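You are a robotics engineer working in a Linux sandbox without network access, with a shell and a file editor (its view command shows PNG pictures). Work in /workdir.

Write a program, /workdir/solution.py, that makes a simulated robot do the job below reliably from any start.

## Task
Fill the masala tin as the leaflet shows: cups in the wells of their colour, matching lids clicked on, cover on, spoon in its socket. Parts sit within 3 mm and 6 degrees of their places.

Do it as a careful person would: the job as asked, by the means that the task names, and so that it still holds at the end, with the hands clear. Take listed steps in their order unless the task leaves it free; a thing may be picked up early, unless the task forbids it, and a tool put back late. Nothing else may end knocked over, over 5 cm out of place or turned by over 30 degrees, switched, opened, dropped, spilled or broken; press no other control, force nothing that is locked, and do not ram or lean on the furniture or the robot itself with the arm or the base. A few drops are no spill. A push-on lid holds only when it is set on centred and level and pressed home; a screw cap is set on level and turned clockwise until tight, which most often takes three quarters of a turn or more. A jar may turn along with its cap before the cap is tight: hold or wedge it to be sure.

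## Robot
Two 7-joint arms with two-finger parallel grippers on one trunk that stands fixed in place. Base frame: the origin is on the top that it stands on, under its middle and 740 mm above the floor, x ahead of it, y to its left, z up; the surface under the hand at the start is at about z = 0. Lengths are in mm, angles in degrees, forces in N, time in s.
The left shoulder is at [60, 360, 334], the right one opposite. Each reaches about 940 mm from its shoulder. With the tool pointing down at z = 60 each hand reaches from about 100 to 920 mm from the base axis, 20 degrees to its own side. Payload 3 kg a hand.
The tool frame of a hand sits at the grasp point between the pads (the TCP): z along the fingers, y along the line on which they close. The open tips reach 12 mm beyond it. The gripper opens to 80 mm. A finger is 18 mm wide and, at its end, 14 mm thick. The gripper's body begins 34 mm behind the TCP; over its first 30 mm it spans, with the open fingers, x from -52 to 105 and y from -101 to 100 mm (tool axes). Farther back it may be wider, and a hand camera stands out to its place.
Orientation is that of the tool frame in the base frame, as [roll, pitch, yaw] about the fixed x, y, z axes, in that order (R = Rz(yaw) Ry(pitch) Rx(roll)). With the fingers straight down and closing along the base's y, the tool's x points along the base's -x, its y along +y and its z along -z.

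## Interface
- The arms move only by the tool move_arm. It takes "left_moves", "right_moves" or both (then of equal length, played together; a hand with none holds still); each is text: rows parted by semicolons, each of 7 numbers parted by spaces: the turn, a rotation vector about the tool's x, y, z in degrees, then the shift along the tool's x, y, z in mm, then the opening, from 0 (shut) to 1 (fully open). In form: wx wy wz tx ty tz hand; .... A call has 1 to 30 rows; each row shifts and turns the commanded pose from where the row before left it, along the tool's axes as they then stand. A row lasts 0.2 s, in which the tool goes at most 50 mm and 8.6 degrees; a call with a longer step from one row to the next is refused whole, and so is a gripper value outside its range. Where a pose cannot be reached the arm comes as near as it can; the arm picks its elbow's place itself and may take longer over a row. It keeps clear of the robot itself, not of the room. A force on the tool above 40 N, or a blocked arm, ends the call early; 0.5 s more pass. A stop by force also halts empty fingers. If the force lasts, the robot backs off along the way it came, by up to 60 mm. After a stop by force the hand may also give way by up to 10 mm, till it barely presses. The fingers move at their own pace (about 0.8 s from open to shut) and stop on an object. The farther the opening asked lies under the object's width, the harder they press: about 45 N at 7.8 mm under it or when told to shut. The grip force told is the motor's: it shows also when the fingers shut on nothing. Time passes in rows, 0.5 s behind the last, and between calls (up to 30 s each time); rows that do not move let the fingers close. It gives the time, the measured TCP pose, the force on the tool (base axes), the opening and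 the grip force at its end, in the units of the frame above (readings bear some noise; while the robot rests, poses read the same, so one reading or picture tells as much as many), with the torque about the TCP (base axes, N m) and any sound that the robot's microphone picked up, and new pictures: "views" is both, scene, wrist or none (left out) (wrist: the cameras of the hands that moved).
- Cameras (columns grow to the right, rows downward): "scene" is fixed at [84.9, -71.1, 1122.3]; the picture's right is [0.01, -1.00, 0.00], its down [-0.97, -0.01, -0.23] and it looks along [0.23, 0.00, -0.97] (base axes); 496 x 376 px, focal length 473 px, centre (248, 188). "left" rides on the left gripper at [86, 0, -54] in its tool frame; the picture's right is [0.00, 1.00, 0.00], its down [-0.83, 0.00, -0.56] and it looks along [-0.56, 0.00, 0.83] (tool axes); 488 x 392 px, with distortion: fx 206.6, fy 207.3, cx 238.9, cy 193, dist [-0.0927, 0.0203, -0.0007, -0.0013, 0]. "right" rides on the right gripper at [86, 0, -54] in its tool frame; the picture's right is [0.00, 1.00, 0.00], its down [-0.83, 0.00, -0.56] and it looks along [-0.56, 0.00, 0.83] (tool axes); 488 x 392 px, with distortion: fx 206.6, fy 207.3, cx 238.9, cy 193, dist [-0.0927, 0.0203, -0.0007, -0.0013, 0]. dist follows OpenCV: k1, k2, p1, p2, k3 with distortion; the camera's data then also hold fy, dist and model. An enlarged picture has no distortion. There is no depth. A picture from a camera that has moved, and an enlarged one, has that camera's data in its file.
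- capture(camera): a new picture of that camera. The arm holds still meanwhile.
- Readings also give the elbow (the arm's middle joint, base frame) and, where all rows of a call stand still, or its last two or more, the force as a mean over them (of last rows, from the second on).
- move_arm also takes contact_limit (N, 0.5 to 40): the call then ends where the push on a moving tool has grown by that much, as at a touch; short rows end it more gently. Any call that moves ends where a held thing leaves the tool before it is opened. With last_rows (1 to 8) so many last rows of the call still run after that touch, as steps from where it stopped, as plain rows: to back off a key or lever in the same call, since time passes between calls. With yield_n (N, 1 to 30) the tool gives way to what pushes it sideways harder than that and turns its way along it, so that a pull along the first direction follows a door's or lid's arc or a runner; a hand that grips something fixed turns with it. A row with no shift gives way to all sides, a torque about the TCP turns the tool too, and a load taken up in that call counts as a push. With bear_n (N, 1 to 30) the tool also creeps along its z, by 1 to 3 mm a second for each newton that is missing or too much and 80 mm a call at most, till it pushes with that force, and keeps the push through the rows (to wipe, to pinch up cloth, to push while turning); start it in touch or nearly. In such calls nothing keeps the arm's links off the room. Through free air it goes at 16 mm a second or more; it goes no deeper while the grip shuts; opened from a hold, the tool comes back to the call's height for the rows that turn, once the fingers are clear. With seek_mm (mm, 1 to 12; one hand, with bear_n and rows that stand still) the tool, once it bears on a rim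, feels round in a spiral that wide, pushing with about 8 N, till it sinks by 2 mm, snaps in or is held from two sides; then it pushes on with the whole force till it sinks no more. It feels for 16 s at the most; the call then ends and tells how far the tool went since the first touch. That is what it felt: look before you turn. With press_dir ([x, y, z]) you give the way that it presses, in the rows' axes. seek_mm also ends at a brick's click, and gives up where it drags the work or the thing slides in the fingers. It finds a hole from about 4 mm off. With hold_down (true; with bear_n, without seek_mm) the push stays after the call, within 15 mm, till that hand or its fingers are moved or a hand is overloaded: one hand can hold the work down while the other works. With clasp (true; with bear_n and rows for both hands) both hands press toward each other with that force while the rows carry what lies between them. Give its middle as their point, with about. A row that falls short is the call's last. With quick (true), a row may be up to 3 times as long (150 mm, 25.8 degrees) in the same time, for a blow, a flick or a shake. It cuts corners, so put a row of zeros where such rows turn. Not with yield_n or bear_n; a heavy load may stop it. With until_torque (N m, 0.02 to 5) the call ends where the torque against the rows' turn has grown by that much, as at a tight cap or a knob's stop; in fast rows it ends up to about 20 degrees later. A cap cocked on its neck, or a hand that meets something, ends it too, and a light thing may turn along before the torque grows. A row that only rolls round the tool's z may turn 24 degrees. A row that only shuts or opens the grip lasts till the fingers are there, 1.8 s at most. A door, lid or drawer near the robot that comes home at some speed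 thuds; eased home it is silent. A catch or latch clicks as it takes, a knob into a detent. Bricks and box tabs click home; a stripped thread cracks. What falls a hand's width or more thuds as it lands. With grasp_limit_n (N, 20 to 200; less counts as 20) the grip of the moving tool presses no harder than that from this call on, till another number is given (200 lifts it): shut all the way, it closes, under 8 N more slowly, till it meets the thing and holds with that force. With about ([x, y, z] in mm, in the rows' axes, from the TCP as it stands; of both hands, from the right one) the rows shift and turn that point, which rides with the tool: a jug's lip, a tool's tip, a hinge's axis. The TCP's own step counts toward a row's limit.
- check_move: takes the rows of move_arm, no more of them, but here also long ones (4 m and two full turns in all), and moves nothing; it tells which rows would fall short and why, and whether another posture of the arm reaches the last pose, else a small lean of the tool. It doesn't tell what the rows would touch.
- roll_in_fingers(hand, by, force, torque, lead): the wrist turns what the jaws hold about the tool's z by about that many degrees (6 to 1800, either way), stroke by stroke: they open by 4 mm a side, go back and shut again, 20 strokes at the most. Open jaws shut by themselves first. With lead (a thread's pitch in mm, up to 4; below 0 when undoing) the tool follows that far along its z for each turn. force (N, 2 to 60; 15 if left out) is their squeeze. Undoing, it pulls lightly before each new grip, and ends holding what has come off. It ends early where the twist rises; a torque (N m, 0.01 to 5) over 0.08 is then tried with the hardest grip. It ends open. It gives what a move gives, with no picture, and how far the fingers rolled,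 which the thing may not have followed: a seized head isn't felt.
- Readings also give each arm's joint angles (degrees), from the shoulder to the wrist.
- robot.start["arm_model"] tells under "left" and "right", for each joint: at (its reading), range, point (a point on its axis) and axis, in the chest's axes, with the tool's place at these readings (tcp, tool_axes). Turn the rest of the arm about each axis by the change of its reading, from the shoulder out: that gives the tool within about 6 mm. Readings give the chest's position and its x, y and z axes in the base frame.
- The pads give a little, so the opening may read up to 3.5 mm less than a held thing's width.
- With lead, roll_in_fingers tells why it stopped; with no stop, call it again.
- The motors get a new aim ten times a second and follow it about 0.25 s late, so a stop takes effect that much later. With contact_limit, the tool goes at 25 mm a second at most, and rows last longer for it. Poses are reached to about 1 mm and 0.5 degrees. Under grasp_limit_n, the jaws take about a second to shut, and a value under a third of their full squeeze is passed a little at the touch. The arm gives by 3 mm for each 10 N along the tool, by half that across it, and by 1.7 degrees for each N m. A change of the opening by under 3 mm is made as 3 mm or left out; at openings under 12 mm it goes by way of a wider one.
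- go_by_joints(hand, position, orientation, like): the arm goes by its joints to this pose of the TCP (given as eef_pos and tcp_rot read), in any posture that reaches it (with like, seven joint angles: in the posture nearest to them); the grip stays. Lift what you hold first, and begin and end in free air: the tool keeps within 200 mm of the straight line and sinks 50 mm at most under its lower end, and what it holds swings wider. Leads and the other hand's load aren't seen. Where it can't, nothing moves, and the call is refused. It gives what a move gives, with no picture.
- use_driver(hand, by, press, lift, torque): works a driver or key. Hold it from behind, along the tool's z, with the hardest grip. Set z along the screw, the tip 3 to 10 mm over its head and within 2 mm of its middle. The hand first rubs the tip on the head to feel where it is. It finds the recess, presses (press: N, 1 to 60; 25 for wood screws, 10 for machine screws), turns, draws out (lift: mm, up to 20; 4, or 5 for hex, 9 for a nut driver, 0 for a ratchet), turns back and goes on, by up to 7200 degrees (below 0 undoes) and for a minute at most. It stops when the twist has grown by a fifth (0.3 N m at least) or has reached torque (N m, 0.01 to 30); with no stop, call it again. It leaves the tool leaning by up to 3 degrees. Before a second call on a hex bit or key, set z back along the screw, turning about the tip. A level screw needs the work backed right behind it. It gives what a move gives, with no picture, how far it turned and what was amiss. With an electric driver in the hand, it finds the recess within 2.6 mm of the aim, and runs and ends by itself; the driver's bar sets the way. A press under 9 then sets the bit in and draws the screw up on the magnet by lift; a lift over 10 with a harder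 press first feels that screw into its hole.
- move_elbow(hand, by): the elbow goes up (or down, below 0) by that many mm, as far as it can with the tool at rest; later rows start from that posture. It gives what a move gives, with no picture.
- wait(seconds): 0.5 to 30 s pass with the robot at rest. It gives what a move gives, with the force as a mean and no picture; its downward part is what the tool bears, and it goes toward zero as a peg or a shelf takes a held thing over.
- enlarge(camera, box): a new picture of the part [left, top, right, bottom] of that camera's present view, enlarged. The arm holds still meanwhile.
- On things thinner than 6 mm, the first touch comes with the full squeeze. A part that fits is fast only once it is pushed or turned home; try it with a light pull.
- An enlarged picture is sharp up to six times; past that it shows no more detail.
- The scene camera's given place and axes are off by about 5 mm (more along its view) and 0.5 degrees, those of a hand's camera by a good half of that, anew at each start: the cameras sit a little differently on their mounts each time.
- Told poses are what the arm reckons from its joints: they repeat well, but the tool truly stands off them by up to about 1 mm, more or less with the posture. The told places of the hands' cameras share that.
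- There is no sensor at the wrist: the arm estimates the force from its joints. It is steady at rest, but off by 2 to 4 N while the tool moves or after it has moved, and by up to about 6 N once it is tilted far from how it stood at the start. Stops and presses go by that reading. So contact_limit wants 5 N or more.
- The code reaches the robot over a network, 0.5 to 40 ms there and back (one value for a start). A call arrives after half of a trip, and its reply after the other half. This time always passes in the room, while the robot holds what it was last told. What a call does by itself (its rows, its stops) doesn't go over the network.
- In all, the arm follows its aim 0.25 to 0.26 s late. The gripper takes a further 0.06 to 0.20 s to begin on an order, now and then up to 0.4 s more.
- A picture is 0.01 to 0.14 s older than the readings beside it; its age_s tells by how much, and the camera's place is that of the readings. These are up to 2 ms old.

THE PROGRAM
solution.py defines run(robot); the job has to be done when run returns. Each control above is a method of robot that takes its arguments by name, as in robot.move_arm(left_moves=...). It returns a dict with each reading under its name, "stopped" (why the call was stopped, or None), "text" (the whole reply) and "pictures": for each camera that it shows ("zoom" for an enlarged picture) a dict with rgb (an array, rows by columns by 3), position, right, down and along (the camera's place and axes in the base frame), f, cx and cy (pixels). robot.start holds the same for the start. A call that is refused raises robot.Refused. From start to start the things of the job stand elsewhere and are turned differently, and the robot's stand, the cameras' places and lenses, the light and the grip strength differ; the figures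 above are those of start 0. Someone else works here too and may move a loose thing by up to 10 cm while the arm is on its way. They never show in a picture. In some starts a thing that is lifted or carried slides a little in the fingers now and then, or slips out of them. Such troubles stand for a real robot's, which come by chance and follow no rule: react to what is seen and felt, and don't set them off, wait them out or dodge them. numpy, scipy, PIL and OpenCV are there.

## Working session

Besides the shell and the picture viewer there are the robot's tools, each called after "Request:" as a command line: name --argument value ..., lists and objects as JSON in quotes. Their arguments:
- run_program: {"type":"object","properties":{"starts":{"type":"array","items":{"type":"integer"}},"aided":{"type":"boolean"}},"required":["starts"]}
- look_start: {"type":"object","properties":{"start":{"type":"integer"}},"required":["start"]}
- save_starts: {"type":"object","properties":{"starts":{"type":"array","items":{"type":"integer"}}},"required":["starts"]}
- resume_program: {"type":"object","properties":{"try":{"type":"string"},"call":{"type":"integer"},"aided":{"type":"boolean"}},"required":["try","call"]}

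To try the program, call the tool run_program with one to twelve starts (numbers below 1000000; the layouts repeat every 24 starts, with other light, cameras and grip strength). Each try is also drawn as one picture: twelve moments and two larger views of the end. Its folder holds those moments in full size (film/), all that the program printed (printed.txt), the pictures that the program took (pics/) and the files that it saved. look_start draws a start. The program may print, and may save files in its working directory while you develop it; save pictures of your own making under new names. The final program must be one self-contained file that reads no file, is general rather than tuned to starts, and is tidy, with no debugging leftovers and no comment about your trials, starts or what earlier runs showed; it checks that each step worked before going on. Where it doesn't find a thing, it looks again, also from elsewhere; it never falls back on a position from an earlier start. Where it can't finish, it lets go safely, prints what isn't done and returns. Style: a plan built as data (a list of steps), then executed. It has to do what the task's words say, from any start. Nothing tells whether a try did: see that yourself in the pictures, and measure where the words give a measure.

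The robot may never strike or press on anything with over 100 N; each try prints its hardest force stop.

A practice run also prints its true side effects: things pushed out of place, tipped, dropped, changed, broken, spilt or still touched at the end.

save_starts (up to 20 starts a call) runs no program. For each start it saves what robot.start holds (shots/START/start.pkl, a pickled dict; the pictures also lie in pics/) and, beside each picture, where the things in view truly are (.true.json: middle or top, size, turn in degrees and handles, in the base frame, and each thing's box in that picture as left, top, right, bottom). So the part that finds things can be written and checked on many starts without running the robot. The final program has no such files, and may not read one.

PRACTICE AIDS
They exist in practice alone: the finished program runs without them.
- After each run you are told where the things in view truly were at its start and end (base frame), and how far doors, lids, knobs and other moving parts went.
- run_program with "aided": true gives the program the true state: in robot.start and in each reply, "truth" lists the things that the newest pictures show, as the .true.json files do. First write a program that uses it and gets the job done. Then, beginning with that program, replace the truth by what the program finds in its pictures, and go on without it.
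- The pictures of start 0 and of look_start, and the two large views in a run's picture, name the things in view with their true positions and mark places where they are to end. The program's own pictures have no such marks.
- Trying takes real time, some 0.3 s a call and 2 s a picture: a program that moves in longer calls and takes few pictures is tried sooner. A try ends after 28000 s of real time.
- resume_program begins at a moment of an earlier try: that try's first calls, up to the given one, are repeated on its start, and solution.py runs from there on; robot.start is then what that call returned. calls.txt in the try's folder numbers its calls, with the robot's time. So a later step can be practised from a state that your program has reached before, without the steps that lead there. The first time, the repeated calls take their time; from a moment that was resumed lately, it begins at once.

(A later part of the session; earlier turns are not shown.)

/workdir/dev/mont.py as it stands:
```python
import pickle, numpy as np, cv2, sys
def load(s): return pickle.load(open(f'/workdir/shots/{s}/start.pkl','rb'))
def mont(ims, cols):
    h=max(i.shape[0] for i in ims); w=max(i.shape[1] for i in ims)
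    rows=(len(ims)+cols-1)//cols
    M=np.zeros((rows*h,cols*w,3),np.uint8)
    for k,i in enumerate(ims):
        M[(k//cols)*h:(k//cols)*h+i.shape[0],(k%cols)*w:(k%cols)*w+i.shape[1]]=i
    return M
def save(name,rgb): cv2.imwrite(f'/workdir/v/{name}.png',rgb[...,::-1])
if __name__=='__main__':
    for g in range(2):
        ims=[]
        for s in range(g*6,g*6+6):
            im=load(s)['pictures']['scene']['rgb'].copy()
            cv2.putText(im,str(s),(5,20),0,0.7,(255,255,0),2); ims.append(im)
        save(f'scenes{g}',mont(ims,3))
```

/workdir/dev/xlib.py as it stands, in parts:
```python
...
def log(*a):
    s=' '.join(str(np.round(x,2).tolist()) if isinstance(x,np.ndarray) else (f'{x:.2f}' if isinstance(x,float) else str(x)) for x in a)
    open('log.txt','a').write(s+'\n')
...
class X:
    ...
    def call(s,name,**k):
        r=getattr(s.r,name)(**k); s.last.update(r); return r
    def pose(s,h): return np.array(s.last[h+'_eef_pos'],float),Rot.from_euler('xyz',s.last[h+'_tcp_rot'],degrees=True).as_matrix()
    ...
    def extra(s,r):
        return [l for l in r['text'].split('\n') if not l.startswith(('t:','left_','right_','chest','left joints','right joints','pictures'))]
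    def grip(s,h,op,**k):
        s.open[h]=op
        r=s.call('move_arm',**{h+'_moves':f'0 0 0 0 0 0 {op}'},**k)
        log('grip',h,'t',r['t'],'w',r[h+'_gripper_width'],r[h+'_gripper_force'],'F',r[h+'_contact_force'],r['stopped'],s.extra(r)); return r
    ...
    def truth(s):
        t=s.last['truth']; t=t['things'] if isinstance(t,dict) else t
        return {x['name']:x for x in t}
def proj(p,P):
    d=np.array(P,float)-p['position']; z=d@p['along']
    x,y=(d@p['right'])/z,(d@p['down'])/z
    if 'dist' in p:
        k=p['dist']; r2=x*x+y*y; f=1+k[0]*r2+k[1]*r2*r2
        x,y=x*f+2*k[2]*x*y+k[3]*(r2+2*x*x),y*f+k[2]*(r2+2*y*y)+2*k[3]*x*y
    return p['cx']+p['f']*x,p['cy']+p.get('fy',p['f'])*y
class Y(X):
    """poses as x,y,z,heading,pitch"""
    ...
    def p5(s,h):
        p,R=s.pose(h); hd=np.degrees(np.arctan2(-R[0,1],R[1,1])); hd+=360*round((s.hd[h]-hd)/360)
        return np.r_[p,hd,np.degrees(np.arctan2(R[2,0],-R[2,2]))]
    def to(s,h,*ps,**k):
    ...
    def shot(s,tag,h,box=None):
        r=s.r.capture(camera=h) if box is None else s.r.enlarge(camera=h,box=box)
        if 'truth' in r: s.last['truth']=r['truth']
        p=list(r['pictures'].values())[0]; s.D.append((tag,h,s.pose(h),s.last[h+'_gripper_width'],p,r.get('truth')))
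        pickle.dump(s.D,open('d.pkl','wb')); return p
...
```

```bash
cd /workdir; sed -e 's/ rot \[[^]]*\]//; s/stop None \[\]//; s/go right t //; s/\.0\b//g' runs/009_start16/log.txt | cut -c1-330 | tail -n +3; cd dev; python3 - <<'E'
import pickle
from mont import *
D=pickle.load(open('../runs/009_start16/d.pkl','rb'))
ims=[]
for d in D:
    im=d[4]['rgb'].copy(); cv2.putText(im,d[0],(5,385),0,.7,(255,255,0),2); ims.append(im)
print([d[0] for d in D])
save('a',mont([ims[i] for i in (0,1,3,4,5,6,7,9,10)],3)); save('b',mont([ims[i] for i in (12,14,15,17,18,20,22,23,24)],3))
E
```

```text
0 0 0 [450.4, -199.8, 199.6] [-180, 0.1, 179.9] 5.50
0 0 0 [450.3, -200, 199.6] [-180, 0.1, 179.9] 6.20
0.5 0 0 [449.2, -199.5, 199.5] [-180, 0.1, 179.9] 6.90
0.5 0 0 [449.2, -199.6, 199.5] [-180, 0.1, 179.9] 7.70
0 0.5 0 [449.2, -199.6, 199.5] [-180, 0.1, 179.9] 8.40
0 0 0.5 [449.2, -199.6, 199.5] [-180, 0.1, 179.9] 9.10
0 0 0 [449.2, -199.6, 199.5] [-180, 0.1, 179.9] 9.80
12.10 to [551, 9, 100] err [-1.2, 0.7, -0.8] F [0.5, 0.2, -1.1] w 80.10 0.10 
13.20 to [551, 9, 32] err [-0.2, -0.6, 0.6] F [0.1, 2.9, -0.2] w 80.10 0.10 
grip right t 14.80 w 49.10 37.30 F [-0.7, 3.1, 0.1] None []
16.10 to [551, 9, 110] err [0.1, 0.4, 0.5] F [0, 1.9, -1] w 49.10 38.20 
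   truth [('mustard cup', [551, 10, 99], 88, 0, [78, 120])]
18.40 to [290, -132.5, 66] err [-0.4, 1.2, 0.4] F [-0.7, 0.7, -2.3] w 49.10 38.20 
   truth [('mustard cup', [290, -131, 55], 57, 0, [34, 77])]
19.30 to [290, -132.5, 50] err [0.6, -0.2, 0.5] F [-1.1, 0.9, -0.8] w 49.10 37.90 
20.90 to [290, -132.5, 30] err [0.2, 0, 5.6] F [0.4, 0.4, -1.1] w 49.10 38.60 stop stopped in row 5 (right hand): the force on the tool changed by as much as was asked; the commanded pose now lies on the row's line, as far along as the tool got ["stopped in row 5 (right hand): the force on the tool changed by as much as was aske
   truth [('mustard cup', [290, -133, 25], 57, 0, [4, 46]), ('masala tin base', [359, -147, 18], -90, 0, [0, 36])]
seek 38.00 [288.6, -133.1, 35.3] [-1.3, 2.1, 6.4] None ['the right tool went since the first touch: [-1.5, -0.6, -0.6]']
grip right t 39.40 w 58.10 0.00 F [-0.2, 1.4, -1.1] None []
40.30 to [288.6, -133.3, 110] err [-0.2, -0.7, -3.5] F [-0.1, 0.5, -1.2] w 58.10 0.10 
   truth [('mustard cup', [289, -133, 25], 60, 0, [4, 46]), ('masala tin base', [359, -147, 18], -90, 0, [0, 36])]
42.80 to [254, 191, 85] err [0.5, 0.7, -1.4] F [0.6, 1.3, -0.2] w 40.00 0.00 
43.90 to [254, 191, 24] err [0.4, -0.4, -0.1] F [0.2, 1.3, -1.3] w 40.00 0.10 
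grip right t 45.00 w 13.20 38.00 F [0, 1.2, -1.1] None []
46.40 to [254, 191, 110] err [-0.1, 0.3, 0.4] F [0.7, 0.8, -1.5] w 13.20 37.80 
   truth [('mustard lid', [254, 192, 98], 22, 0, [86, 110])]
48.70 to [289, -133, 85] err [0.9, -0.7, -0.9] F [0.2, 1.3, -1.7] w 13.20 37.80 
   truth [('mustard lid', [291, -134, 72], -38, 0, [60, 85])]
49.60 to [289, -133, 74] err [0.1, 0.9, -0.6] F [-0.7, 1.4, -0.7] w 13.20 38.50 
50.90 to [289, -133, 55] err [-0.4, 0.7, 9.4] F [-1, 1.2, 0.4] w 13.00 37.80 stop stopped in row 4 (right hand): the force on the tool changed by as much as was asked; the commanded pose now lies on the row's line, as far along as the tool got ["stopped in row 4 (right hand): the force on the tool changed by as much as was asked
   truth [('mustard lid', [289, -132, 54], -38, 0, [41, 66]), ('mustard cup', [289, -133, 25], 60, 0, [4, 46])]
bear 10 52.40 [289.6, -132.3, 64.3] [-3.2, 0, 8.4] None []
bear 15 54.00 [289.9, -132.5, 64.2] [-3.1, 1.4, 12.8] None []
bear 20 55.50 [289.4, -132.6, 63] [-3.1, 1.1, 17.5] None ['heard: snap']
bear 25 57.00 [289.7, -132.2, 62.9] [-2.4, -1.6, 26.1] None []
bear 30 58.50 [290, -131.7, 62.8] [-3, -2, 29.9] None []
   truth [('mustard lid', [291, -132, 52], -38, 0, [40, 64]), ('mustard cup', [291, -132, 25], 60, 0, [4, 46])]
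grip right t 60.80 w 31.90 0.10 F [-0.6, 1, -0.6] None []
61.70 to [289.9, -131.7, 130] err [-0.5, -1, -7.1] F [-0.2, 1.1, -1] w 31.90 0.00 
   truth [('mustard lid', [291, -132, 52], -38, 0, [40, 64]), ('mustard cup', [291, -132, 25], 60, 0, [4, 46])]
65.00 to [525, -482, 200] err [-1.3, -0.4, -0.1] F [-0.6, 0.7, -0.7] w 56.10 0.00 
66.70 to [525, -482, 130] err [0.3, -0.8, 0] F [0.5, 1.7, -0.6] w 56.10 0.10 
67.80 to [525, -482, 77] err [-0.1, 0.2, 0.1] F [-0.1, 0.7, -1.9] w 56.10 0.20 
grip right t 69.10 w 28.80 37.50 F [-0.9, 0.4, -1.9] None []
70.40 to [525, -482, 175] err [-0.4, -0.2, 0.4] F [0.3, -0.5, -5.1] w 28.80 37.90 
   truth [('masala tin cover', [525, -482, 141], 63, 1, [97, 185])]
72.80 to [359, -132.5, 175] err [-0.8, -0.8, -2] F [0.6, -0.8, -4.5] w 28.80 37.80 
73.90 to [359, -132.5, 115] err [-0.3, 0.7, -0.3] F [-0.7, 0.6, -4.4] w 28.80 37.90 
   truth [('masala tin cover', [358, -132, 81], 63, 0, [38, 124])]
75.80 to [359, -132.5, 80] err [0.4, -0.2, 12.8] F [-1.1, 0, -4.1] w 29.00 38.20 stop stopped in row 6 (right hand): the force on the tool changed by as much as was asked; the commanded pose now lies on the row's line, as far along as the tool got ["stopped in row 6 (right hand): the force on the tool changed by as much as was a
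   truth [('masala tin cover', [359, -132, 59], 63, 0, [16, 102]), ('masala tin base', [359, -147, 18], -90, 0, [0, 36])]
bear 10 77.30 [359.8, -132, 92.5] [-3.3, -1.8, 5.3] None []
bear 20 78.80 [359.9, -132, 92.4] [-2.9, -2.3, 13.3] None []
bear 30 80.30 [359.9, -132, 92.4] [-6, -4.6, 24.4] None []
grip right t 81.80 w 48.00 0.10 F [-0.3, -0.5, -0.8] None []
83.10 to [359.9, -132, 200] err [-0.3, 0.2, -9.1] F [-1.2, 1.1, -1.1] w 48.00 0.10 
   truth [('masala tin cover', [360, -132, 59], 63, 0, [16, 102]), ('masala tin base', [359, -147, 18], -90, 0, [0, 36])]
84.80 to [560, -120, 150] err [1.2, 0.1, -1.1] F [-0.4, 0.4, -0.1] w 48.00 0.10 
['cup above', 'cup at', 'cup held', 'cup over', 'cup in', 'cup left', 'lid above', 'lid at', 'lid held', 'lid over', 'lid on', 'lid pressed', 'lid left', 'cover above', 'cover above', 'cover at', 'cover held', 'cover over', 'cover over', 'cover on', 'cover left', 'leaf', 'leafz', 'leafz', 'leafz']
```

View /workdir/v/a.png

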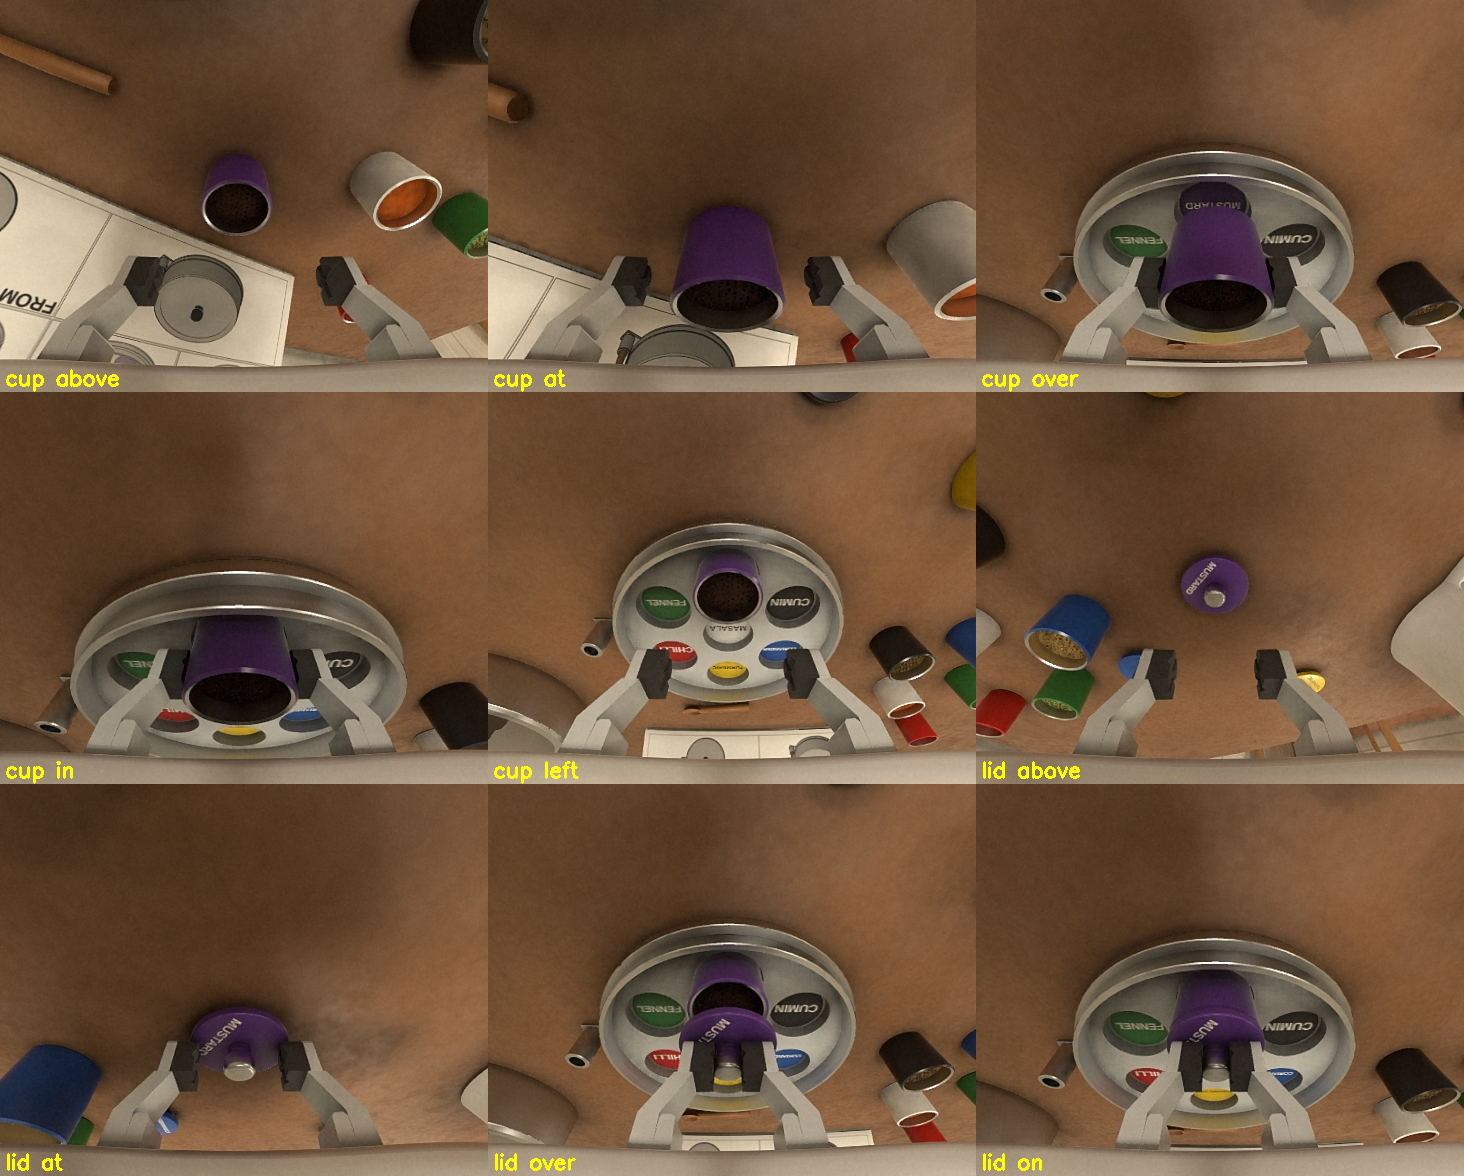

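View /workdir/v/b.png

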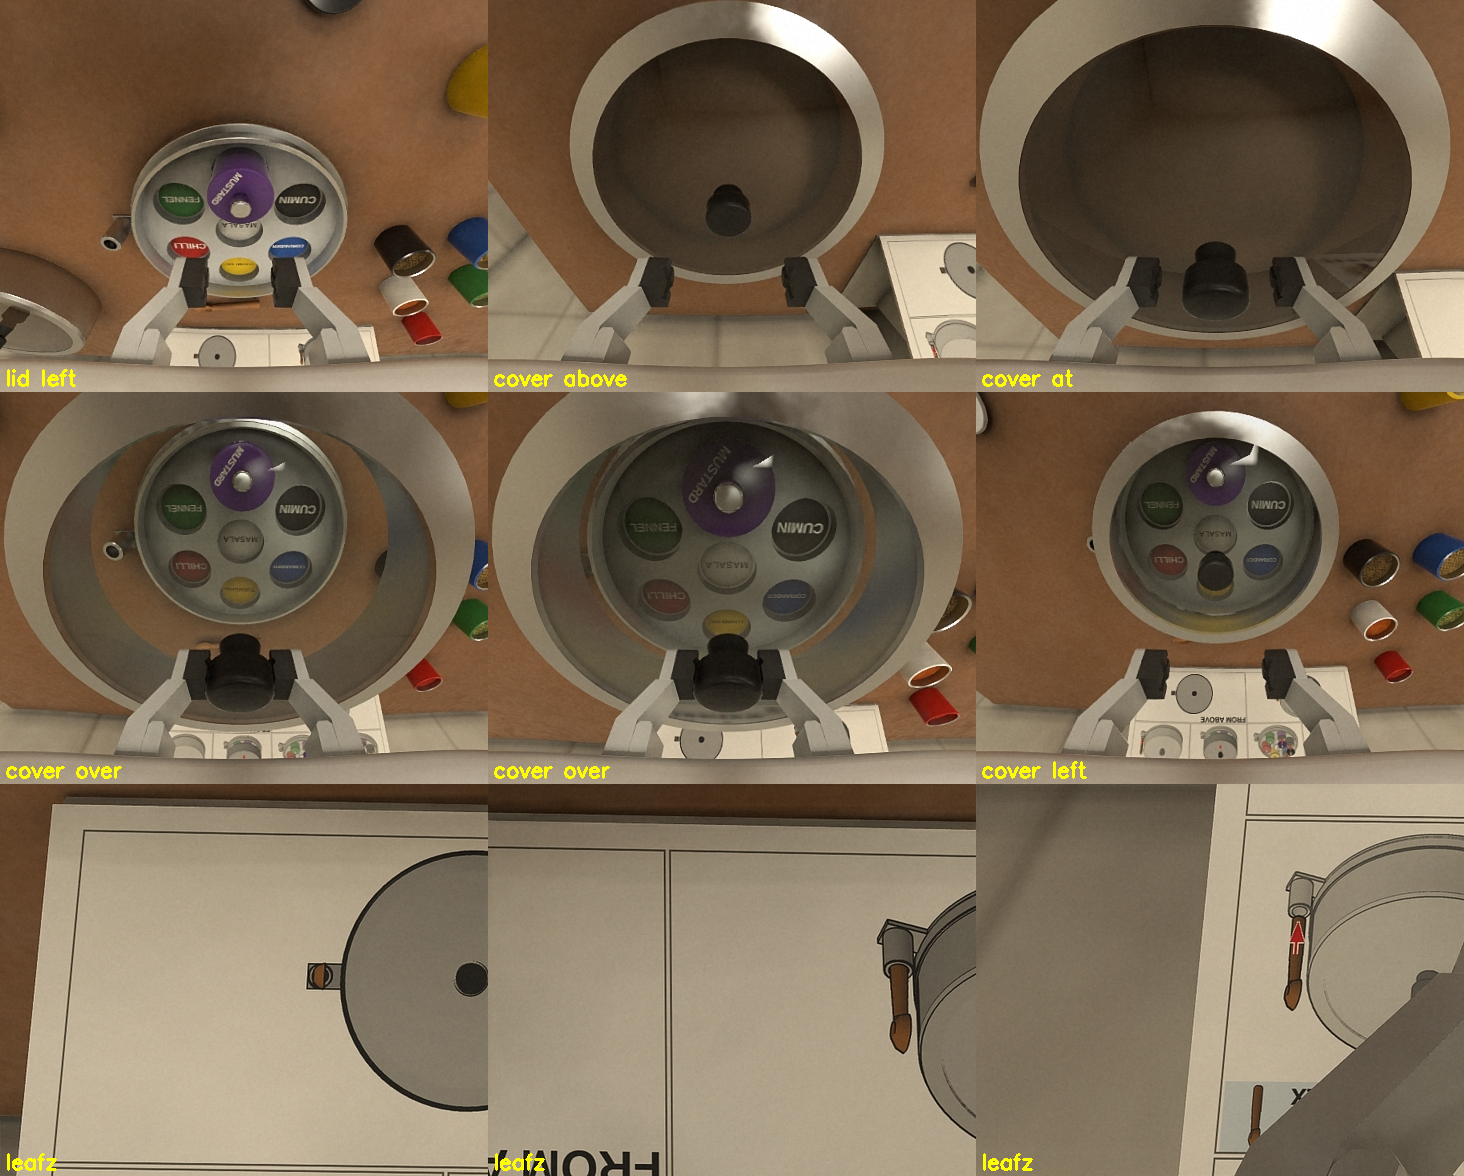

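```bash
cd /workdir/dev; python3 - <<'E'
import pickle
from mont import *
D=pickle.load(open('../runs/009_start16/d.pkl','rb'))
z=lambda im,x,y,w,h,k: cv2.resize(im[y-h:y+h,x-w:x+w][::-1,::-1],None,fx=k,fy=k,interpolation=cv2.INTER_CUBIC)
a=z(D[22][4]['rgb'],325,192,36,36,6); b=z(D[23][4]['rgb'],410,205,45,72,3); c=z(D[24][4]['rgb'],322,160,45,72,3)
sp=cv2.imread('../runs/005_start20/pics/004_zoom.png')[...,::-1][:200,170:400]
save('a',np.clip(np.hstack([a,b,c])*1.5,0,255).astype('u1'))
E
```

```text
(no output)
```

View /workdir/v/a.png

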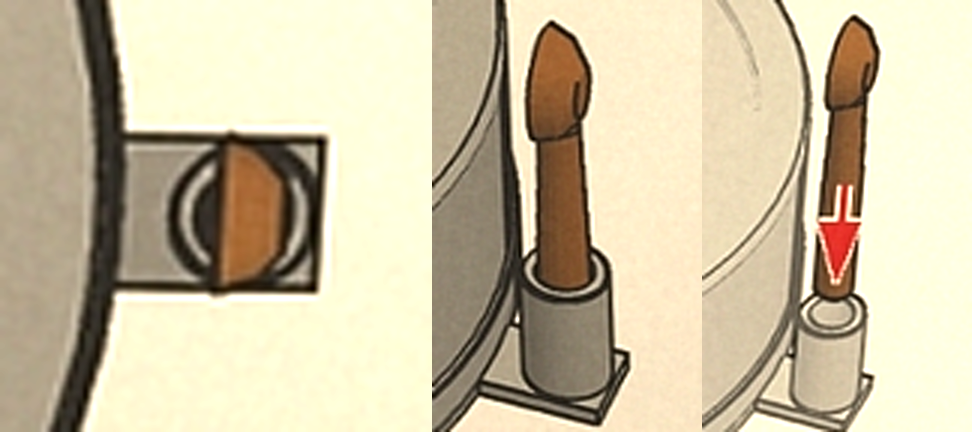

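```bash
cd /workdir; cat > dev/e6.py <<'E'
def run(robot):
    x=Y(robot); T=x.truth(); h='right'
    b=T['masala tin base']; yaw=b['yaw']; u=lambda a:np.array([np.cos(np.radians(a)),np.sin(np.radians(a))])
    C=np.array(b['centre'][:2])-14.5*u(yaw)
    x.to('left',[500,400,300,20],[330,630,300,45])
    def settle(p):
        for i in range(3):
            x.to(h,p,step=15)
            if np.abs(x.p5(h)-np.r_[p,0][:5])[:2].max()<.5: break
    def attempt(tag,w,z0,z1,op,names,seek=0,bear=0):
        settle([*w,z0,0]); a=x.p5(h); n=int((z0-z1)/4)
        r=x.call('move_arm',right_moves=';'.join([f'0 0 0 0 0 4 {op}']*n),contact_limit=8)
        log('##',tag,'from',a[:3],'to',r['right_eef_pos'],r['right_contact_force'],r['right_moment'],r['right_tcp_rot'],[l for l in x.extra(r) if 'stopped' not in l])
        if bear:
            k={'seek_mm':seek} if seek else {}; t=r['t']
            r=x.call('move_arm',right_moves=';'.join([f'0 0 0 0 0 0 {op}']*(2 if seek else 8)),bear_n=bear,**k)
            log('##   bear',bear,seek,round(r['t']-t,1),r['right_eef_pos'],r['right_contact_force'],x.extra(r))
        x.shot(tag,h); T=x.truth(); log('##   ',[(T[n]['centre'],T[n]['tilt']) for n in names+['masala tin base']])
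    def up(dz=20):
        p=x.p5(h); x.to(h,[p[0],p[1],p[2]+dz,0])
    def pick(n,z,op,hd=0,hz=110):
        c=T[n]['centre']; x.to(h,[c[0],c[1],hz,hd],op=op); settle([c[0],c[1],z,hd]); x.grip(h,0); x.to(h,[c[0],c[1],hz,hd],step=25)
    x.to(h,[450,-200,200,0])
    for n,a in (('mustard',270),('turmeric',90)):
        w=C+69*u(yaw+a); pick(n+' cup',32,1,30 if n=='mustard' else 80); x.to(h,[*w,110,0])
        if n=='mustard':
          for d in ([0,1.5],[0,2.5],[0,-2.5],[2,0],[-2,0],[3.5,0]):
            attempt(f'cup {d}',w+d,52,28,0,[n+' cup']); up()
          attempt('cup seek',w+[2.5,2],52,28,0,[n+' cup'],4,12)
        else: attempt('cup bear',w+[0,2.5],52,28,0,[n+' cup'],0,20); up(); attempt('cup',w,52,28,0,[n+' cup'])
        x.grip(h,.72); up(75)
    for n in ('mustard','turmeric'):
        w=np.array(x.truth()[n+' cup']['centre'][:2]); pick(n+' lid',24,.5,60 if n=='mustard' else 30); x.to(h,[*w,110,0])
        if n=='mustard':
          for d in ([0,1.5],[0,2.5],[0,-2.5],[0,4]):
            attempt(f'lid {d}',w+d,76,56,0,[n+' lid',n+' cup']); up(12)
          attempt('lid bear',w+[0,2.5],76,56,0,[n+' lid',n+' cup'],0,28)
        else: attempt('lid seek',w+[3,2],76,56,0,[n+' lid',n+' cup'],5,28)
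        x.grip(h,.4); up(60)
    x.to(h,[450,-200,200,0]); pick('masala tin cover',77,.7,0,175); x.to(h,[*C,175,0])
    for d in ([0,1.5],[0,2.5],[0,-2.5],[3.5,0]):
        attempt(f'cover {d}',C+d,114,82,0,['masala tin cover']); up(25)
    attempt('cover seek',C+[-3,-2],114,82,0,['masala tin cover'],5,12)
    x.grip(h,.6); up(80)
E
cat dev/xlib.py dev/e6.py > solution.py
```

```text
(no output)
```

Request:
run_program --starts '[18]' --aided true

```text
start 18: the program ran to its end; ended at 202 s after 145 calls; force stops 8, the hardest at 68 N; side effects: none; picture: runs/010_start18/film.png
truly, at the start (base frame, mm): masala tin base middle [359.0, -141.0, 18.0], turned -90.0 degrees; masala cup middle [368.0, 160.0, 21.0], turned 103.0 degrees; turmeric cup middle [511.0, 97.0, 21.0], turned 42.0 degrees; chilli cup middle [276.0, 255.0, 21.0], turned -108.0 degrees; fennel cup middle [298.0, 73.0, 21.0], turned 72.0 degrees; mustard cup middle [173.0, 206.0, 21.0], turned -60.0 degrees; cumin cup middle [365.0, 351.0, 21.0], turned -75.0 degrees; coriander cup middle [603.0, 220.0, 21.0], turned -136.0 degrees; masala tin cover middle [493.0, -439.0, 43.0], turned -89.0 degrees; spice spoon middle [533.0, -102.0, 6.0], turned 167.0 degrees; masala lid middle [247.0, -471.0, 12.0], turned 102.0 degrees; turmeric lid middle [286.0, 177.0, 12.0], turned -169.0 degrees; chilli lid middle [195.0, 111.0, 12.0], turned -35.0 degrees; fennel lid middle [80.0, -109.0, 12.0], turned 28.0 degrees; mustard lid middle [472.0, 238.0, 12.0], turned -85.0 degrees; cumin lid middle [179.0, -251.0, 12.0], turned 1.0 degrees
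truly, at the end (base frame, mm): masala tin base middle [431.0, 124.0, 44.0], turned -5.0 degrees; turmeric cup middle [404.0, -10.0, 21.0], turned 103.0 degrees; chilli cup middle [276.0, 255.0, 21.0], turned -108.0 degrees; fennel cup middle [257.0, 53.0, 21.0], turned 94.0 degrees; mustard cup middle [292.0, 182.0, 27.0], turned -10.0 degrees; cumin cup middle [365.0, 351.0, 21.0], turned -75.0 degrees; coriander cup middle [620.0, 290.0, 21.0], turned -145.0 degrees; masala tin cover middle [355.0, -118.0, 64.0], turned -79.0 degrees; spice spoon middle [533.0, -102.0, 6.0], turned 167.0 degrees; turmeric lid middle [253.0, 190.0, 12.0], turned -174.0 degrees; chilli lid middle [195.0, 111.0, 12.0], turned -35.0 degrees; fennel lid middle [80.0, -109.0, 12.0], turned 28.0 degrees; mustard lid middle [480.0, 243.0, 12.0], turned -83.0 degrees; cumin lid middle [179.0, -251.0, 12.0], turned 1.0 degrees; coriander lid middle [165.0, -34.0, 12.0], turned 137.0 degrees; leaflet middle [735.0, -79.0, 133.0], turned -95.0 degrees
```

```bash
cd /workdir; grep -E '^##|stop [^N]|reach|grip' runs/010_start18/log.txt | sed -e 's/ rot \[[^]]*\]//; s/stop None \[\]//; s/go right t //; s/\.0\b//g' | cut -c1-230 | head -24
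```

```text
7.70 to [173, 206, 110] err [5.7, -8.3, 2.5] F [1, -1.1, -1.5] w 80.00 0.00 stop None ["right hand out of reach, approached as far as the arm can: row 12 (row 12: the arm would meet the robot's body; short by 10 mm and 1 degrees)"
8.50 to [173, 206, 32] err [5.6, -8.2, 80.5] F [1.2, -1.3, -1.4] w 80.00 0.00 stop None ["right hand out of reach, approached as far as the arm can: row 1 (row 1: the arm would meet the robot's body; short by 13 mm and 0 degrees)"
9.20 to [173, 206, 32] err [5.6, -8.2, 80.5] F [1.1, -1.3, -1.4] w 80.00 0.10 stop None ["right hand out of reach, approached as far as the arm can: row 1 (row 1: the arm would meet the robot's body; short by 13 mm and 0 degrees)"
9.90 to [173, 206, 32] err [5.6, -8.2, 80.5] F [1.2, -1.3, -1.5] w 80.00 0.00 stop None ["right hand out of reach, approached as far as the arm can: row 1 (row 1: the arm would meet the robot's body; short by 13 mm and 0 degrees)"
grip right t 11.30 w 0.00 30.70 F [1.4, -1.3, -1.4] None []
12.00 to [173, 206, 110] err [5.6, -8.2, 2.5] F [1.3, -1.3, -1.4] w 0.00 31.30 stop None ["right hand out of reach, approached as far as the arm can: row 1 (row 1: the arm would meet the robot's body; short by 10 mm and 1 degrees)
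## cup [0, 1.5] from [289.7, -125.2, 52.2] to [290, -125.6, 28] [1.4, 0.9, 0.3] [-0.05, 0.15, 0.05] [-179.7, 0.3, -179.8] []
##    [([173, 206, 21], 0), ([359, -141, 18], 0)]
## cup [0, 2.5] from [290.4, -124.3, 52.7] to [290.1, -124.4, 28.6] [0.8, 1.3, 0.1] [-0.11, 0.11, 0.16] [-179.9, -0.1, 179.7] []
##    [([173, 206, 21], 0), ([359, -141, 18], 0)]
## cup [0, -2.5] from [288.9, -129.7, 51.7] to [289.3, -129.1, 28.1] [2.1, 0.4, 0.1] [-0.04, 0.29, 0.05] [-179.9, -0.1, -179.8] []
##    [([173, 206, 21], 0), ([359, -141, 18], 0)]
## cup [2, 0] from [292.4, -126.6, 51.5] to [292.2, -126.6, 28] [0.8, 0.9, 0.8] [-0.1, 0.14, 0.06] [-180, 0, 179.7] []
##    [([173, 206, 21], 0), ([359, -141, 18], 0)]
## cup [-2, 0] from [288, -126.5, 51.8] to [288.2, -125.9, 28.2] [0.9, 0.1, 0.3] [-0.01, 0.06, 0.07] [-180, 0, -179.8] []
##    [([173, 206, 21], 0), ([359, -141, 18], 0)]
## cup [3.5, 0] from [293.1, -126.8, 52.1] to [293.6, -126.3, 28.8] [0.7, -0.1, -0.5] [0.05, 0.09, 0.12] [-180, 0, 179.8] []
##    [([173, 206, 21], 0), ([359, -141, 18], 0)]
## cup seek from [292.9, -124.7, 52.1] to [292.4, -124.8, 28.2] [0.6, 1.2, -0.4] [-0.17, 0.17, 0.03] [-180, 0, -179.7] []
##   bear 12 4 4.30 [293.7, -122.8, 16.6] [0.9, 0.7, -0.7] ['the right tool went since the first touch: [1.2, 1.6, 0.2]', 'stops so far: 1, the hardest at 51 N', 'stopped in row 2 (right hand): the force on the tool passed its lim
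##    [([173, 206, 21], 0), ([359, -141, 18], 0)]
grip right t 52.00 w 16.70 0.20 F [0.5, -1.6, 0.7] None ['stops so far: 1, the hardest at 51 N']
grip right t 63.20 w 0.00 28.50 F [2.3, 0.9, 0] None ['stops so far: 1, the hardest at 51 N']
## cup bear from [428.5, -124.2, 52.1] to [428.4, -123.9, 28.1] [0.8, 0.6, -0.3] [0.01, 0.06, 0.06] [180, 0.1, 179.8] ['stops so far: 1, the hardest at 51 N']
```

```bash
mkdir -p /workdir/src; cd /workdir/src; cat > 00_head.py <<'E'
"""Fill the masala tin as its leaflet shows: cups, lids, cover, spoon.

The job is the list PLAN at the end of this file.  Each step finds its part with
the hand cameras, plans a clear way for one arm, moves the part and then checks
the result; a step that failed is tried again from what the cameras show then.

Lengths are in mm, angles in degrees.  A pose is (x, y, z, heading, pitch): the
heading is the way the hand's camera looks, and a positive pitch leans the hand
away from its camera's side, so that the camera rises.
"""
from dataclasses import dataclass, field
from itertools import product

import cv2
import numpy as np
from scipy.ndimage import maximum_filter
from scipy.optimize import least_squares, linear_sum_assignment
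from scipy.spatial.transform import Rotation

# ------------------------------------------------------------------ the parts

CUP_RADIUS, CUP_BORE, CUP_HEIGHT = 24.5, 22.5, 42.0
LID_RADIUS, LID_TOP, LID_KNOB, LID_HEIGHT = 25.0, 10.0, 7.0, 24.0
LID_SEAT = 40.0                      # underside of a lid that is home on a cup in the tin
TIN_RADIUS, TIN_LEDGE = 114.0, 16.0
RIM_RADIUS, RIM_BORE, RIM_TOP = 108.0, 105.0, 30.0
WELL_RING, WELL_RADIUS, WELL_TOP, WELL_FLOOR, LABEL_RADIUS = 69.0, 25.5, 14.0, 4.0, 23.2
SOCKET_ARM, SOCKET_RADIUS, SOCKET_BORE, SOCKET_TOP, SOCKET_FLOOR = 132.0, 10.5, 6.75, 36.0, 4.0
COVER_RADIUS, COVER_WINDOW, COVER_TOP, COVER_KNOB, COVER_HEIGHT = 112.5, 96.0, 62.0, 15.0, 86.0
SPOON_LENGTH, HANDLE_RADIUS, BOWL_LENGTH, BOWL_WIDTH = 105.0, 6.0, 31.0, 23.0
LEAFLET_LEAN, LEAFLET_HEIGHT = 0.58, 270.0      # it recedes by LEAN for each mm of height

SIDES = ("left", "right")
FULL_OPENING = 80.0


class Trouble(Exception):
    """A step went otherwise than planned; it may be tried again."""


def unit(angle):
    """Level unit vector(s) at this bearing."""
    angle = np.radians(angle)
    return np.stack([np.cos(angle), np.sin(angle)], -1)


def bearing(vector):
    return np.degrees(np.arctan2(vector[..., 1], vector[..., 0]))


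def wrap(angle):
    return (np.asarray(angle) + 180.0) % 360.0 - 180.0


def length(vector):
    return np.linalg.norm(vector, axis=-1)


def at_height(xy, z):
    xy = np.asarray(xy, float)
    return np.concatenate([xy, np.broadcast_to(z, xy.shape[:-1])[..., None]], -1)


def ring(radius, z, count):
    """Points round a level circle about the origin."""
    return at_height(radius * unit(np.arange(count) * 360.0 / count), z)


def raised(pose, height):
    return pose + np.multiply.outer(height, [0, 0, 1, 0, 0])


def tool_axes(pose):
    """Rotation matrices (the tool's axes as columns) of poses."""
    heading, pitch = np.radians(pose[..., 3]), np.radians(pose[..., 4])
    ch, sh, cp, sp = np.cos(heading), np.sin(heading), np.cos(pitch), np.sin(pitch)
    return np.stack([np.stack([-ch * cp, -sh * cp, sp], -1),
                     np.stack([-sh, ch, 0 * ch], -1),
                     np.stack([-ch * sp, -sh * sp, -cp], -1)], -1)


E
cat > 10_kin.py <<'E'
# ------------------------------------------------------ arm model and clearance

BODY_MARGIN, THING_MARGIN, JOINT_MARGIN = 22.0, 2.0, 3.0
AMPLE = 25.0                         # more slack than this is no better

# Spheres (x, y, z, radius) that wrap the gripper's body and camera, in tool axes.
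PALM = np.array([(0, y, -52, 19) for y in np.linspace(-85, 85, 9)]
                + [(0, y, -78, 25) for y in np.linspace(-77, 77, 5)]
                + [(0, y, -117, 24) for y in (-72, 78)]
                + [(-37, 0, -60, 22), (52, 0, -73, 11), (88, 0, -55, 21)], float)
# The post between the arms: its foot and bracket, then its leaning pole.
POST_FOOT = np.array([(0, 0, 5, 47), (0, 0, 50, 38)] + [(x, y, 98, 15) for x in (-10, 20, 50) for y in (-13, 13)], float)
POST_POLE = np.array([(-8 - 0.2 * z, 0, z, 24) for z in range(60, 900, 35)], float)


def hand_spheres(opening):
    fingers = [(x, side * (opening / 2 + y), z, radius) for side in (-1, 1)
               for x, y, z, radius in ((-3, 7, 5, 7), (3, 7, 5, 7), (0, 9, -7, 10), (0, 15, -24, 13))]
    return np.vstack([PALM, fingers])


def sphere_gap(these, those):
    """Least gap between two sets of spheres, for each case of the batch."""
    a, b = these[..., :3], those[..., :3]
    squared = (a * a).sum(-1)[..., :, None] + (b * b).sum(-1)[..., None, :] - 2 * a @ np.swapaxes(b, -1, -2)
    return (np.sqrt(np.maximum(squared, 0)) - these[..., :, None, 3] - those[..., None, :, 3]).min((-1, -2))


@dataclass
class Leaflet:
    """The standing leaflet, by the middle of its foot edge, that edge's bearing and half its width."""
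    foot: np.ndarray
    along: float
    half: float

    def gap(self, spheres):
        offset = spheres[..., :2] - self.foot
        z = spheres[..., 2]
        before = (LEAFLET_LEAN * z - offset @ unit(self.along - 90)) / np.hypot(1, LEAFLET_LEAN)
        beside = np.abs(offset @ unit(self.along)) - self.half
        apart = np.stack([before, beside, z - LEAFLET_HEIGHT], -1)
        return length(np.maximum(apart, 0)) + np.minimum(apart.max(-1), 0) - spheres[..., 3]


@dataclass
class Room:
    """What a moving arm has to keep clear of."""
    robot: np.ndarray                # spheres of the other arm and the pole
    columns: np.ndarray              # upright tubes on the table: x, y, bore, radius, top
    leaflet: Leaflet

    def gap(self, spheres):
        """Least gap from the spheres to the things in the room, for each case of the batch."""
        gaps = [self.leaflet.gap(spheres).min(-1), sphere_gap(spheres, POST_FOOT)]
        if len(self.columns):
            x, y, bore, radius, top = self.columns.T
            away = np.hypot(spheres[..., 0, None] - x, spheres[..., 1, None] - y)
            beside = np.maximum(np.maximum(away - radius, bore - away), 0)
            above = np.maximum(spheres[..., 2, None] - top, 0)
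            gaps.append((np.hypot(beside, above) - spheres[..., 3, None]).min((-1, -2)))
        return np.min(gaps, 0)


class Chain:
    """One arm's kinematics and shape, for batches of joint angles."""

    def __init__(self, model, chest):
        self.at, self.limits = np.array(model["at"]), np.array(model["range"])
        self.points = np.array(model["point"]) + chest
        self.axes = np.array(model["axis"])
        self.axes /= length(self.axes)[:, None]
        self.cross = np.cross(np.eye(3), self.axes[:, None])
        self.tool = np.eye(4)
        self.tool[:3, :3] = Rotation.from_matrix(np.array(model["tool_axes"]).T).as_matrix()
        self.tool[:3, 3] = np.array(model["tcp"]) + chest
        self.base = self.points[0, :2]
        self.sense = np.sign(self.axes[0, 2])

        shoulder, _, upper, elbow, wrist, _, flange = self.points
        up = -self.tool[:3, 2]
        fore = self.axes[4] * np.sign(self.axes[4] @ (elbow - wrist))
        parts = {
            "base": [(-1, at_height(self.base, z), r) for z, r in ((30, 78), (85, 78), (140, 74), (200, 70), (260, 72))]
                    + [(-1, at_height(self.base + (-45, y), 10), 58) for y in (-42, 42)]
                    + [(0, shoulder + s * self.axes[1], 68) for s in (-58, 0, 58)],
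            "upper": [(2, shoulder + t * (upper - shoulder), 62) for t in (0.3, 0.55, 0.8)],
            "elbow": [(3, elbow + s * self.axes[3], 64) for s in (-50, 50)] + [(4, wrist + d * fore, 60) for d in (310, 240)],
            "wrist": [(4, wrist + d * fore + s * self.axes[5], r) for d, s, r in ((160, 60, 42), (80, 75, 38), (0, 70, 50))]
                     + [(5, wrist, 55)] + [(5, flange + d * up, 46) for d in (160, 100, 40)],
        }
        flat = [(name, *sphere) for name, spheres in parts.items() for sphere in spheres]
        self.part = np.array([name for name, *_ in flat])
        self.link = np.array([link for _, link, _, _ in flat])
        self.centres = np.array([np.r_[centre, 1] for _, _, centre, _ in flat])
        self.radii = np.array([radius for *_, radius in flat], float)

    def links(self, joints):
        """Each link's displacement from the model's posture, then the fixed base's."""
        angle = np.radians(joints - self.at)[..., None, None]
        turn = np.eye(3) + np.sin(angle) * self.cross + (1 - np.cos(angle)) * (self.cross @ self.cross)
        moves = np.tile(np.eye(4), (len(joints), 8, 1, 1))
        moves[:, :7, :3, :3] = turn
        moves[:, :7, :3, 3] = self.points - (turn @ self.points[..., None])[..., 0]
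        for i in range(1, 7):
            moves[:, i] = moves[:, i - 1] @ moves[:, i]
        return moves

    def forward(self, joints):
        return self.links(joints)[:, 6] @ self.tool

    def solve(self, joints, poses, rounds):
        """Least joint motion toward the poses; also tells where they were reached."""
        wanted = tool_axes(poses)
        for i in range(rounds + 1):
            moves = self.links(joints)[:, :7]
            tool = moves[:, 6] @ self.tool
            shift = (poses[:, :3] - tool[:, :3, 3]) / 300
            turn = np.cross(tool[:, :3, :3], wanted, axis=1).sum(-1) / 2
            error = np.hstack([shift, turn])
            if i == rounds or np.abs(error).max() < 1e-3:
                break
            axes = (moves[..., :3, :3] @ self.axes[..., None])[..., 0]
            points = (moves[..., :3, :3] @ self.points[..., None])[..., 0] + moves[..., :3, 3]
            rates = np.concatenate([np.cross(axes, tool[:, None, :3, 3] - points) / 300, axes], -1)
            weights = np.linalg.solve(np.swapaxes(rates, 1, 2) @ rates + 1e-3 * np.eye(6), error[..., None])
            step = np.degrees(rates @ weights)[..., 0]
            step *= np.minimum(1, 25 / (np.abs(step).max(1, keepdims=True) + 1e-9))
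            joints = np.clip(joints + step, *self.limits.T)
        facing = (tool[:, :3, :3] * wanted).sum((1, 2)) > 2
        return joints, facing & (length(error) < 0.012)

    def natural(self, poses):
        """Elbow-up postures that point at the poses, as seeds for solve."""
        swing = bearing(poses[:, :2] - self.base)
        roll = wrap(self.sense * (swing - poses[:, 3]) - self.limits[6].mean()) + self.limits[6].mean()
        seeds = np.tile([0.0, 10, 0, 125, 0, 45, 0], (len(poses), 1))
        seeds[:, 0], seeds[:, 6] = self.sense * swing, roll
        return np.clip(seeds, *self.limits.T)

    def spheres(self, joints, opening, load=None):
        """Spheres of the arm's links, and of the hand with what it holds."""
        moves = self.links(joints)
        arm = (moves[:, self.link] @ self.centres[..., None])[..., 0]
        arm[..., 3] = self.radii
        local = hand_spheres(opening)
        local = np.broadcast_to(local, (len(joints), *local.shape))
        if load is not None:
            local = np.concatenate([local, np.broadcast_to(load, (len(joints), *load.shape[-2:]))], 1)
        tool = moves[:, 6] @ self.tool
        centres = local[..., :3] @ np.swapaxes(tool[:, :3, :3], 1, 2) + tool[:, None, :3, 3]
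        return arm, np.concatenate([centres, local[..., 3:]], -1)

    def slack(self, joints, room, opening, load=None):
        """How much room these postures leave, in mm or the like; below zero they won't do."""
        arm, hand = self.spheres(joints, opening, load)
        own, bare = arm[:, np.isin(self.part, ("base", "upper"))], hand[:, :len(hand_spheres(opening))]
        outer = np.concatenate([arm[:, self.part == "wrist"], bare], 1)
        limbs = arm[:, self.part != "base"]
        palm = hand[:, :len(PALM)]
        body = np.minimum(sphere_gap(outer, own), sphere_gap(np.concatenate([limbs, bare], 1), room.robot))
        body = np.minimum(body, sphere_gap(palm, arm[:, self.part == "elbow"]))
        things = np.minimum(room.gap(hand), room.gap(limbs) - 15)
        things = np.minimum(things, (palm[..., 2] - palm[..., 3]).min(1))
        things = np.minimum(things, (limbs[..., 2] - limbs[..., 3]).min(1) - 15)
        if load is not None:
            held = hand[:, bare.shape[1]:]
            things = np.minimum(things, np.minimum(sphere_gap(held, own), sphere_gap(held, room.robot)) + 8)
        ends = np.minimum(joints - self.limits[:, 0], self.limits[:, 1] - joints).min(1)
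        ends = np.minimum(ends, joints[:, 3] - 35)
        return np.min([body - BODY_MARGIN, 2.5 * (things - THING_MARGIN), 2.5 * (ends - JOINT_MARGIN)], 0).clip(None, AMPLE)

    def sweep(self, joints, ways, room, opening, load=None):
        """Follow a batch of ways (rows of poses) from these postures: the last postures and the least slack."""
        joints = np.array(np.broadcast_to(joints, (len(ways), 7)))
        least = np.full(len(ways), AMPLE)
        if load is not None:
            load = np.broadcast_to(load, (len(ways), *load.shape[-2:]))
        for leg in range(1, ways.shape[1]):
            start, change = ways[:, leg - 1], ways[:, leg] - ways[:, leg - 1]
            steps = int(max(length(change[:, :3]).max() / 30, length(change[:, 3:]).max() / 12)) + 1
            for share in np.arange(1, steps + 1) / steps:
                live = np.flatnonzero(least > -AMPLE)
                if len(live):
                    joints[live], reached = self.solve(joints[live], (start + share * change)[live], 4)
                    slack = self.slack(joints[live], room, opening, None if load is None else load[live])
                    least[live] = np.minimum(least[live], np.where(reached, slack, -np.inf))
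        return joints, least

    def swing(self, starts, ends, room, opening):
        """Least slack of moves by the joints; the tool has to stay near the straight line and not sink."""
        starts, ends = np.broadcast_arrays(np.atleast_2d(starts), np.atleast_2d(ends))
        shares = np.linspace(0, 1, int(np.abs(ends - starts).max() / 7) + 3)
        first, last = self.forward(starts)[:, :3, 3], self.forward(ends)[:, :3, 3]
        line = last - first
        least = np.full(len(starts), AMPLE)
        for share in shares[1:]:
            live = np.flatnonzero(least > -AMPLE)
            if not len(live):
                break
            joints = (starts + share * (ends - starts))[live]
            tool = self.forward(joints)[:, :3, 3]
            offset = tool - first[live]
            along = np.clip((offset * line[live]).sum(1) / (length(line[live]) ** 2 + 1e-9), 0, 1)
            stray = length(offset - along[:, None] * line[live])
            sunk = np.minimum(first, last)[live, 2] - tool[:, 2]
            least[live] = np.min([least[live], self.slack(joints, room, opening), 170 - stray, 40 - sunk], 0)
        return least


E
cd ../dev; cat > k1.py <<'E'
exec(open('../src/00_head.py').read()+open('../src/10_kin.py').read())
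import pickle,re,time
from mont import *
np.set_printoptions(suppress=True,linewidth=200,precision=1)
J,_,M=pickle.load(open('../runs/007_start13/d.pkl','rb'))
ch={s:Chain(M[s],np.array([0,0,334.])) for s in SIDES}
room=Room(POST_POLE,np.zeros((0,5)),Leaflet(np.array([2000.,0]),90,200))
def p5(r,h0):
    R=Rotation.from_euler('xyz',r['right_tcp_rot'],degrees=True).as_matrix(); h=np.degrees(np.arctan2(-R[0,1],R[1,1]))
    return np.r_[r['right_eef_pos'],h,0]
for a,b in zip(J[2:9],J[3:10]):
    qa=np.array([a[1]['right_joint angles']]); 
    q,s=ch['right'].sweep(qa,np.array([[p5(a[1],0),p5(b[1],0)]]),room,80)
    print(ch['right'].forward(qa)[0,:3,3]-a[1]['right_eef_pos'],q[0]-b[1]['right_joint angles'],s)
D,PR,M=pickle.load(open('../runs/008_start13/d.pkl','rb'))
ch={s:Chain(M[s],np.array([0,0,334.])) for s in SIDES}
from collections import defaultdict
out=defaultdict(list)
a,h=ch['left'].spheres(np.array([PR[0][2]]),80); room.robot=np.vstack([POST_POLE,a[0],h[0]])
for tag,qr,ql,w,t in PR:
    m=re.search(r'row (\d): (.*?); short by ([\d.]+)',t); hd=round(np.degrees(np.arctan2(-w[1][1][1,0],-w[1][1][0,0])))%360
    A=np.r_[w[0][0],hd,0]; B=np.r_[w[1][0],hd,0]; E=B+(A-B)/length(A-B)*float(m[3])
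    c=ch['right']; q=np.array([qr]); P=np.array([400,-100,200,70,0.])
    for u,v in ((P,A),(A,E)):
        for s in np.linspace(0,1,15): q,ok=c.solve(q,(u+s*(v-u))[None],4)
    out[(tag,tuple(w[0][0][:2]),hd)].append(int(c.slack(q,room,80)[0]))
for k,v in out.items(): print(k,v)
from xlib import proj
ims=[]
for i in (3,4,5,1):
    tag,h,L,R,p=D[i]; im=cv2.resize(p['rgb'],None,fx=1.3,fy=1.3)
    S=np.vstack([POST_FOOT,POST_POLE[:10],a[0][:10]]) if i>2 else None
    if i==1:
        c=ch['right']; P=np.array([[400,-200,200,90,0.]]); q,ok=c.solve(c.natural(P),P,30); x,y=c.spheres(q,80); S=np.vstack([x[0],y[0]])
    for s in S:
        u,v=proj(p,s[:3]); z=(s[:3]-p['position'])@p['along']
        if z>50: cv2.circle(im,(int(u*1.3),int(v*1.3)),int(s[3]*p['f']/z*1.3),(0,255,0),1)
    ims.append(im[::-1,::-1])
save('a',mont(ims,2))
E
python3 k1.py
```

```text
[-0.1  0.3  0.2] [ 0.8  0.  -0.8 -0.1  0.2  0.1 -0.2] [25.]
[-0.   0.1 -0.1] [ 0.7 -0.1 -0.7  0.4  0.5 -0.7 -0.3] [25.]
[ 0.5 -0.   0.6] [-1.3 -0.2  1.3  0.1 -1.  -0.3  0.9] [25.]
[-0.3 -0.  -0.6] [ 1.9 -0.5 -2.3 -0.1 -1.6  0.4  1.1] [12.]
[0.6 0.1 0. ] [ 0.   0.  -0.   0.1 -0.1 -0.2  0.2] [4.]
[ 0.1 -0.1  0.3] [ 1.5 -0.1 -1.6  0.1 -0.2 -0.1  0.1] [25.]
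[0.3 0.3 0.3] [-3.3  0.2  3.3 -0.   1.1  0.1 -0.9] [25.]
('post', (300, 0), 0) [-39, -29, -1, -3, -6]
('lbase', (330, 230), 0) [8, 2, -11, -11, -3]
('post', (300, 0), 90) [-63, -39, -19, -2, -4]
('lbase', (330, 230), 90) [8, 7, -4, -16, -2]
('post', (300, 0), 180) [-51, -24, -2, -6, -8]
('lbase', (330, 230), 180) [-8, -1, -15, -18, -13]
('rbase', (450, -300), 0) [-7, -7, -7, -7, -7]
('rbase', (450, -300), 90) [-7, -7, -7, -7, -7]
('rbase', (450, -300), 135) [-7, -7, -7, -7, -7]
('post', (210, -100), 45) [-60, -49, -48, -2, -8]
('post', (210, 100), 45) [-48, -33, -18, -17, -18]
('lbase', (250, 170), 45) [6, 7, 6, -25, 0]
('post', (210, -100), 135) [-63, -33, 4, 1, -4]
('post', (210, 100), 135) [-61, -49, -45, -15, -14]
('lbase', (250, 170), 135) [-20, -11, -2, -1, -4]
```

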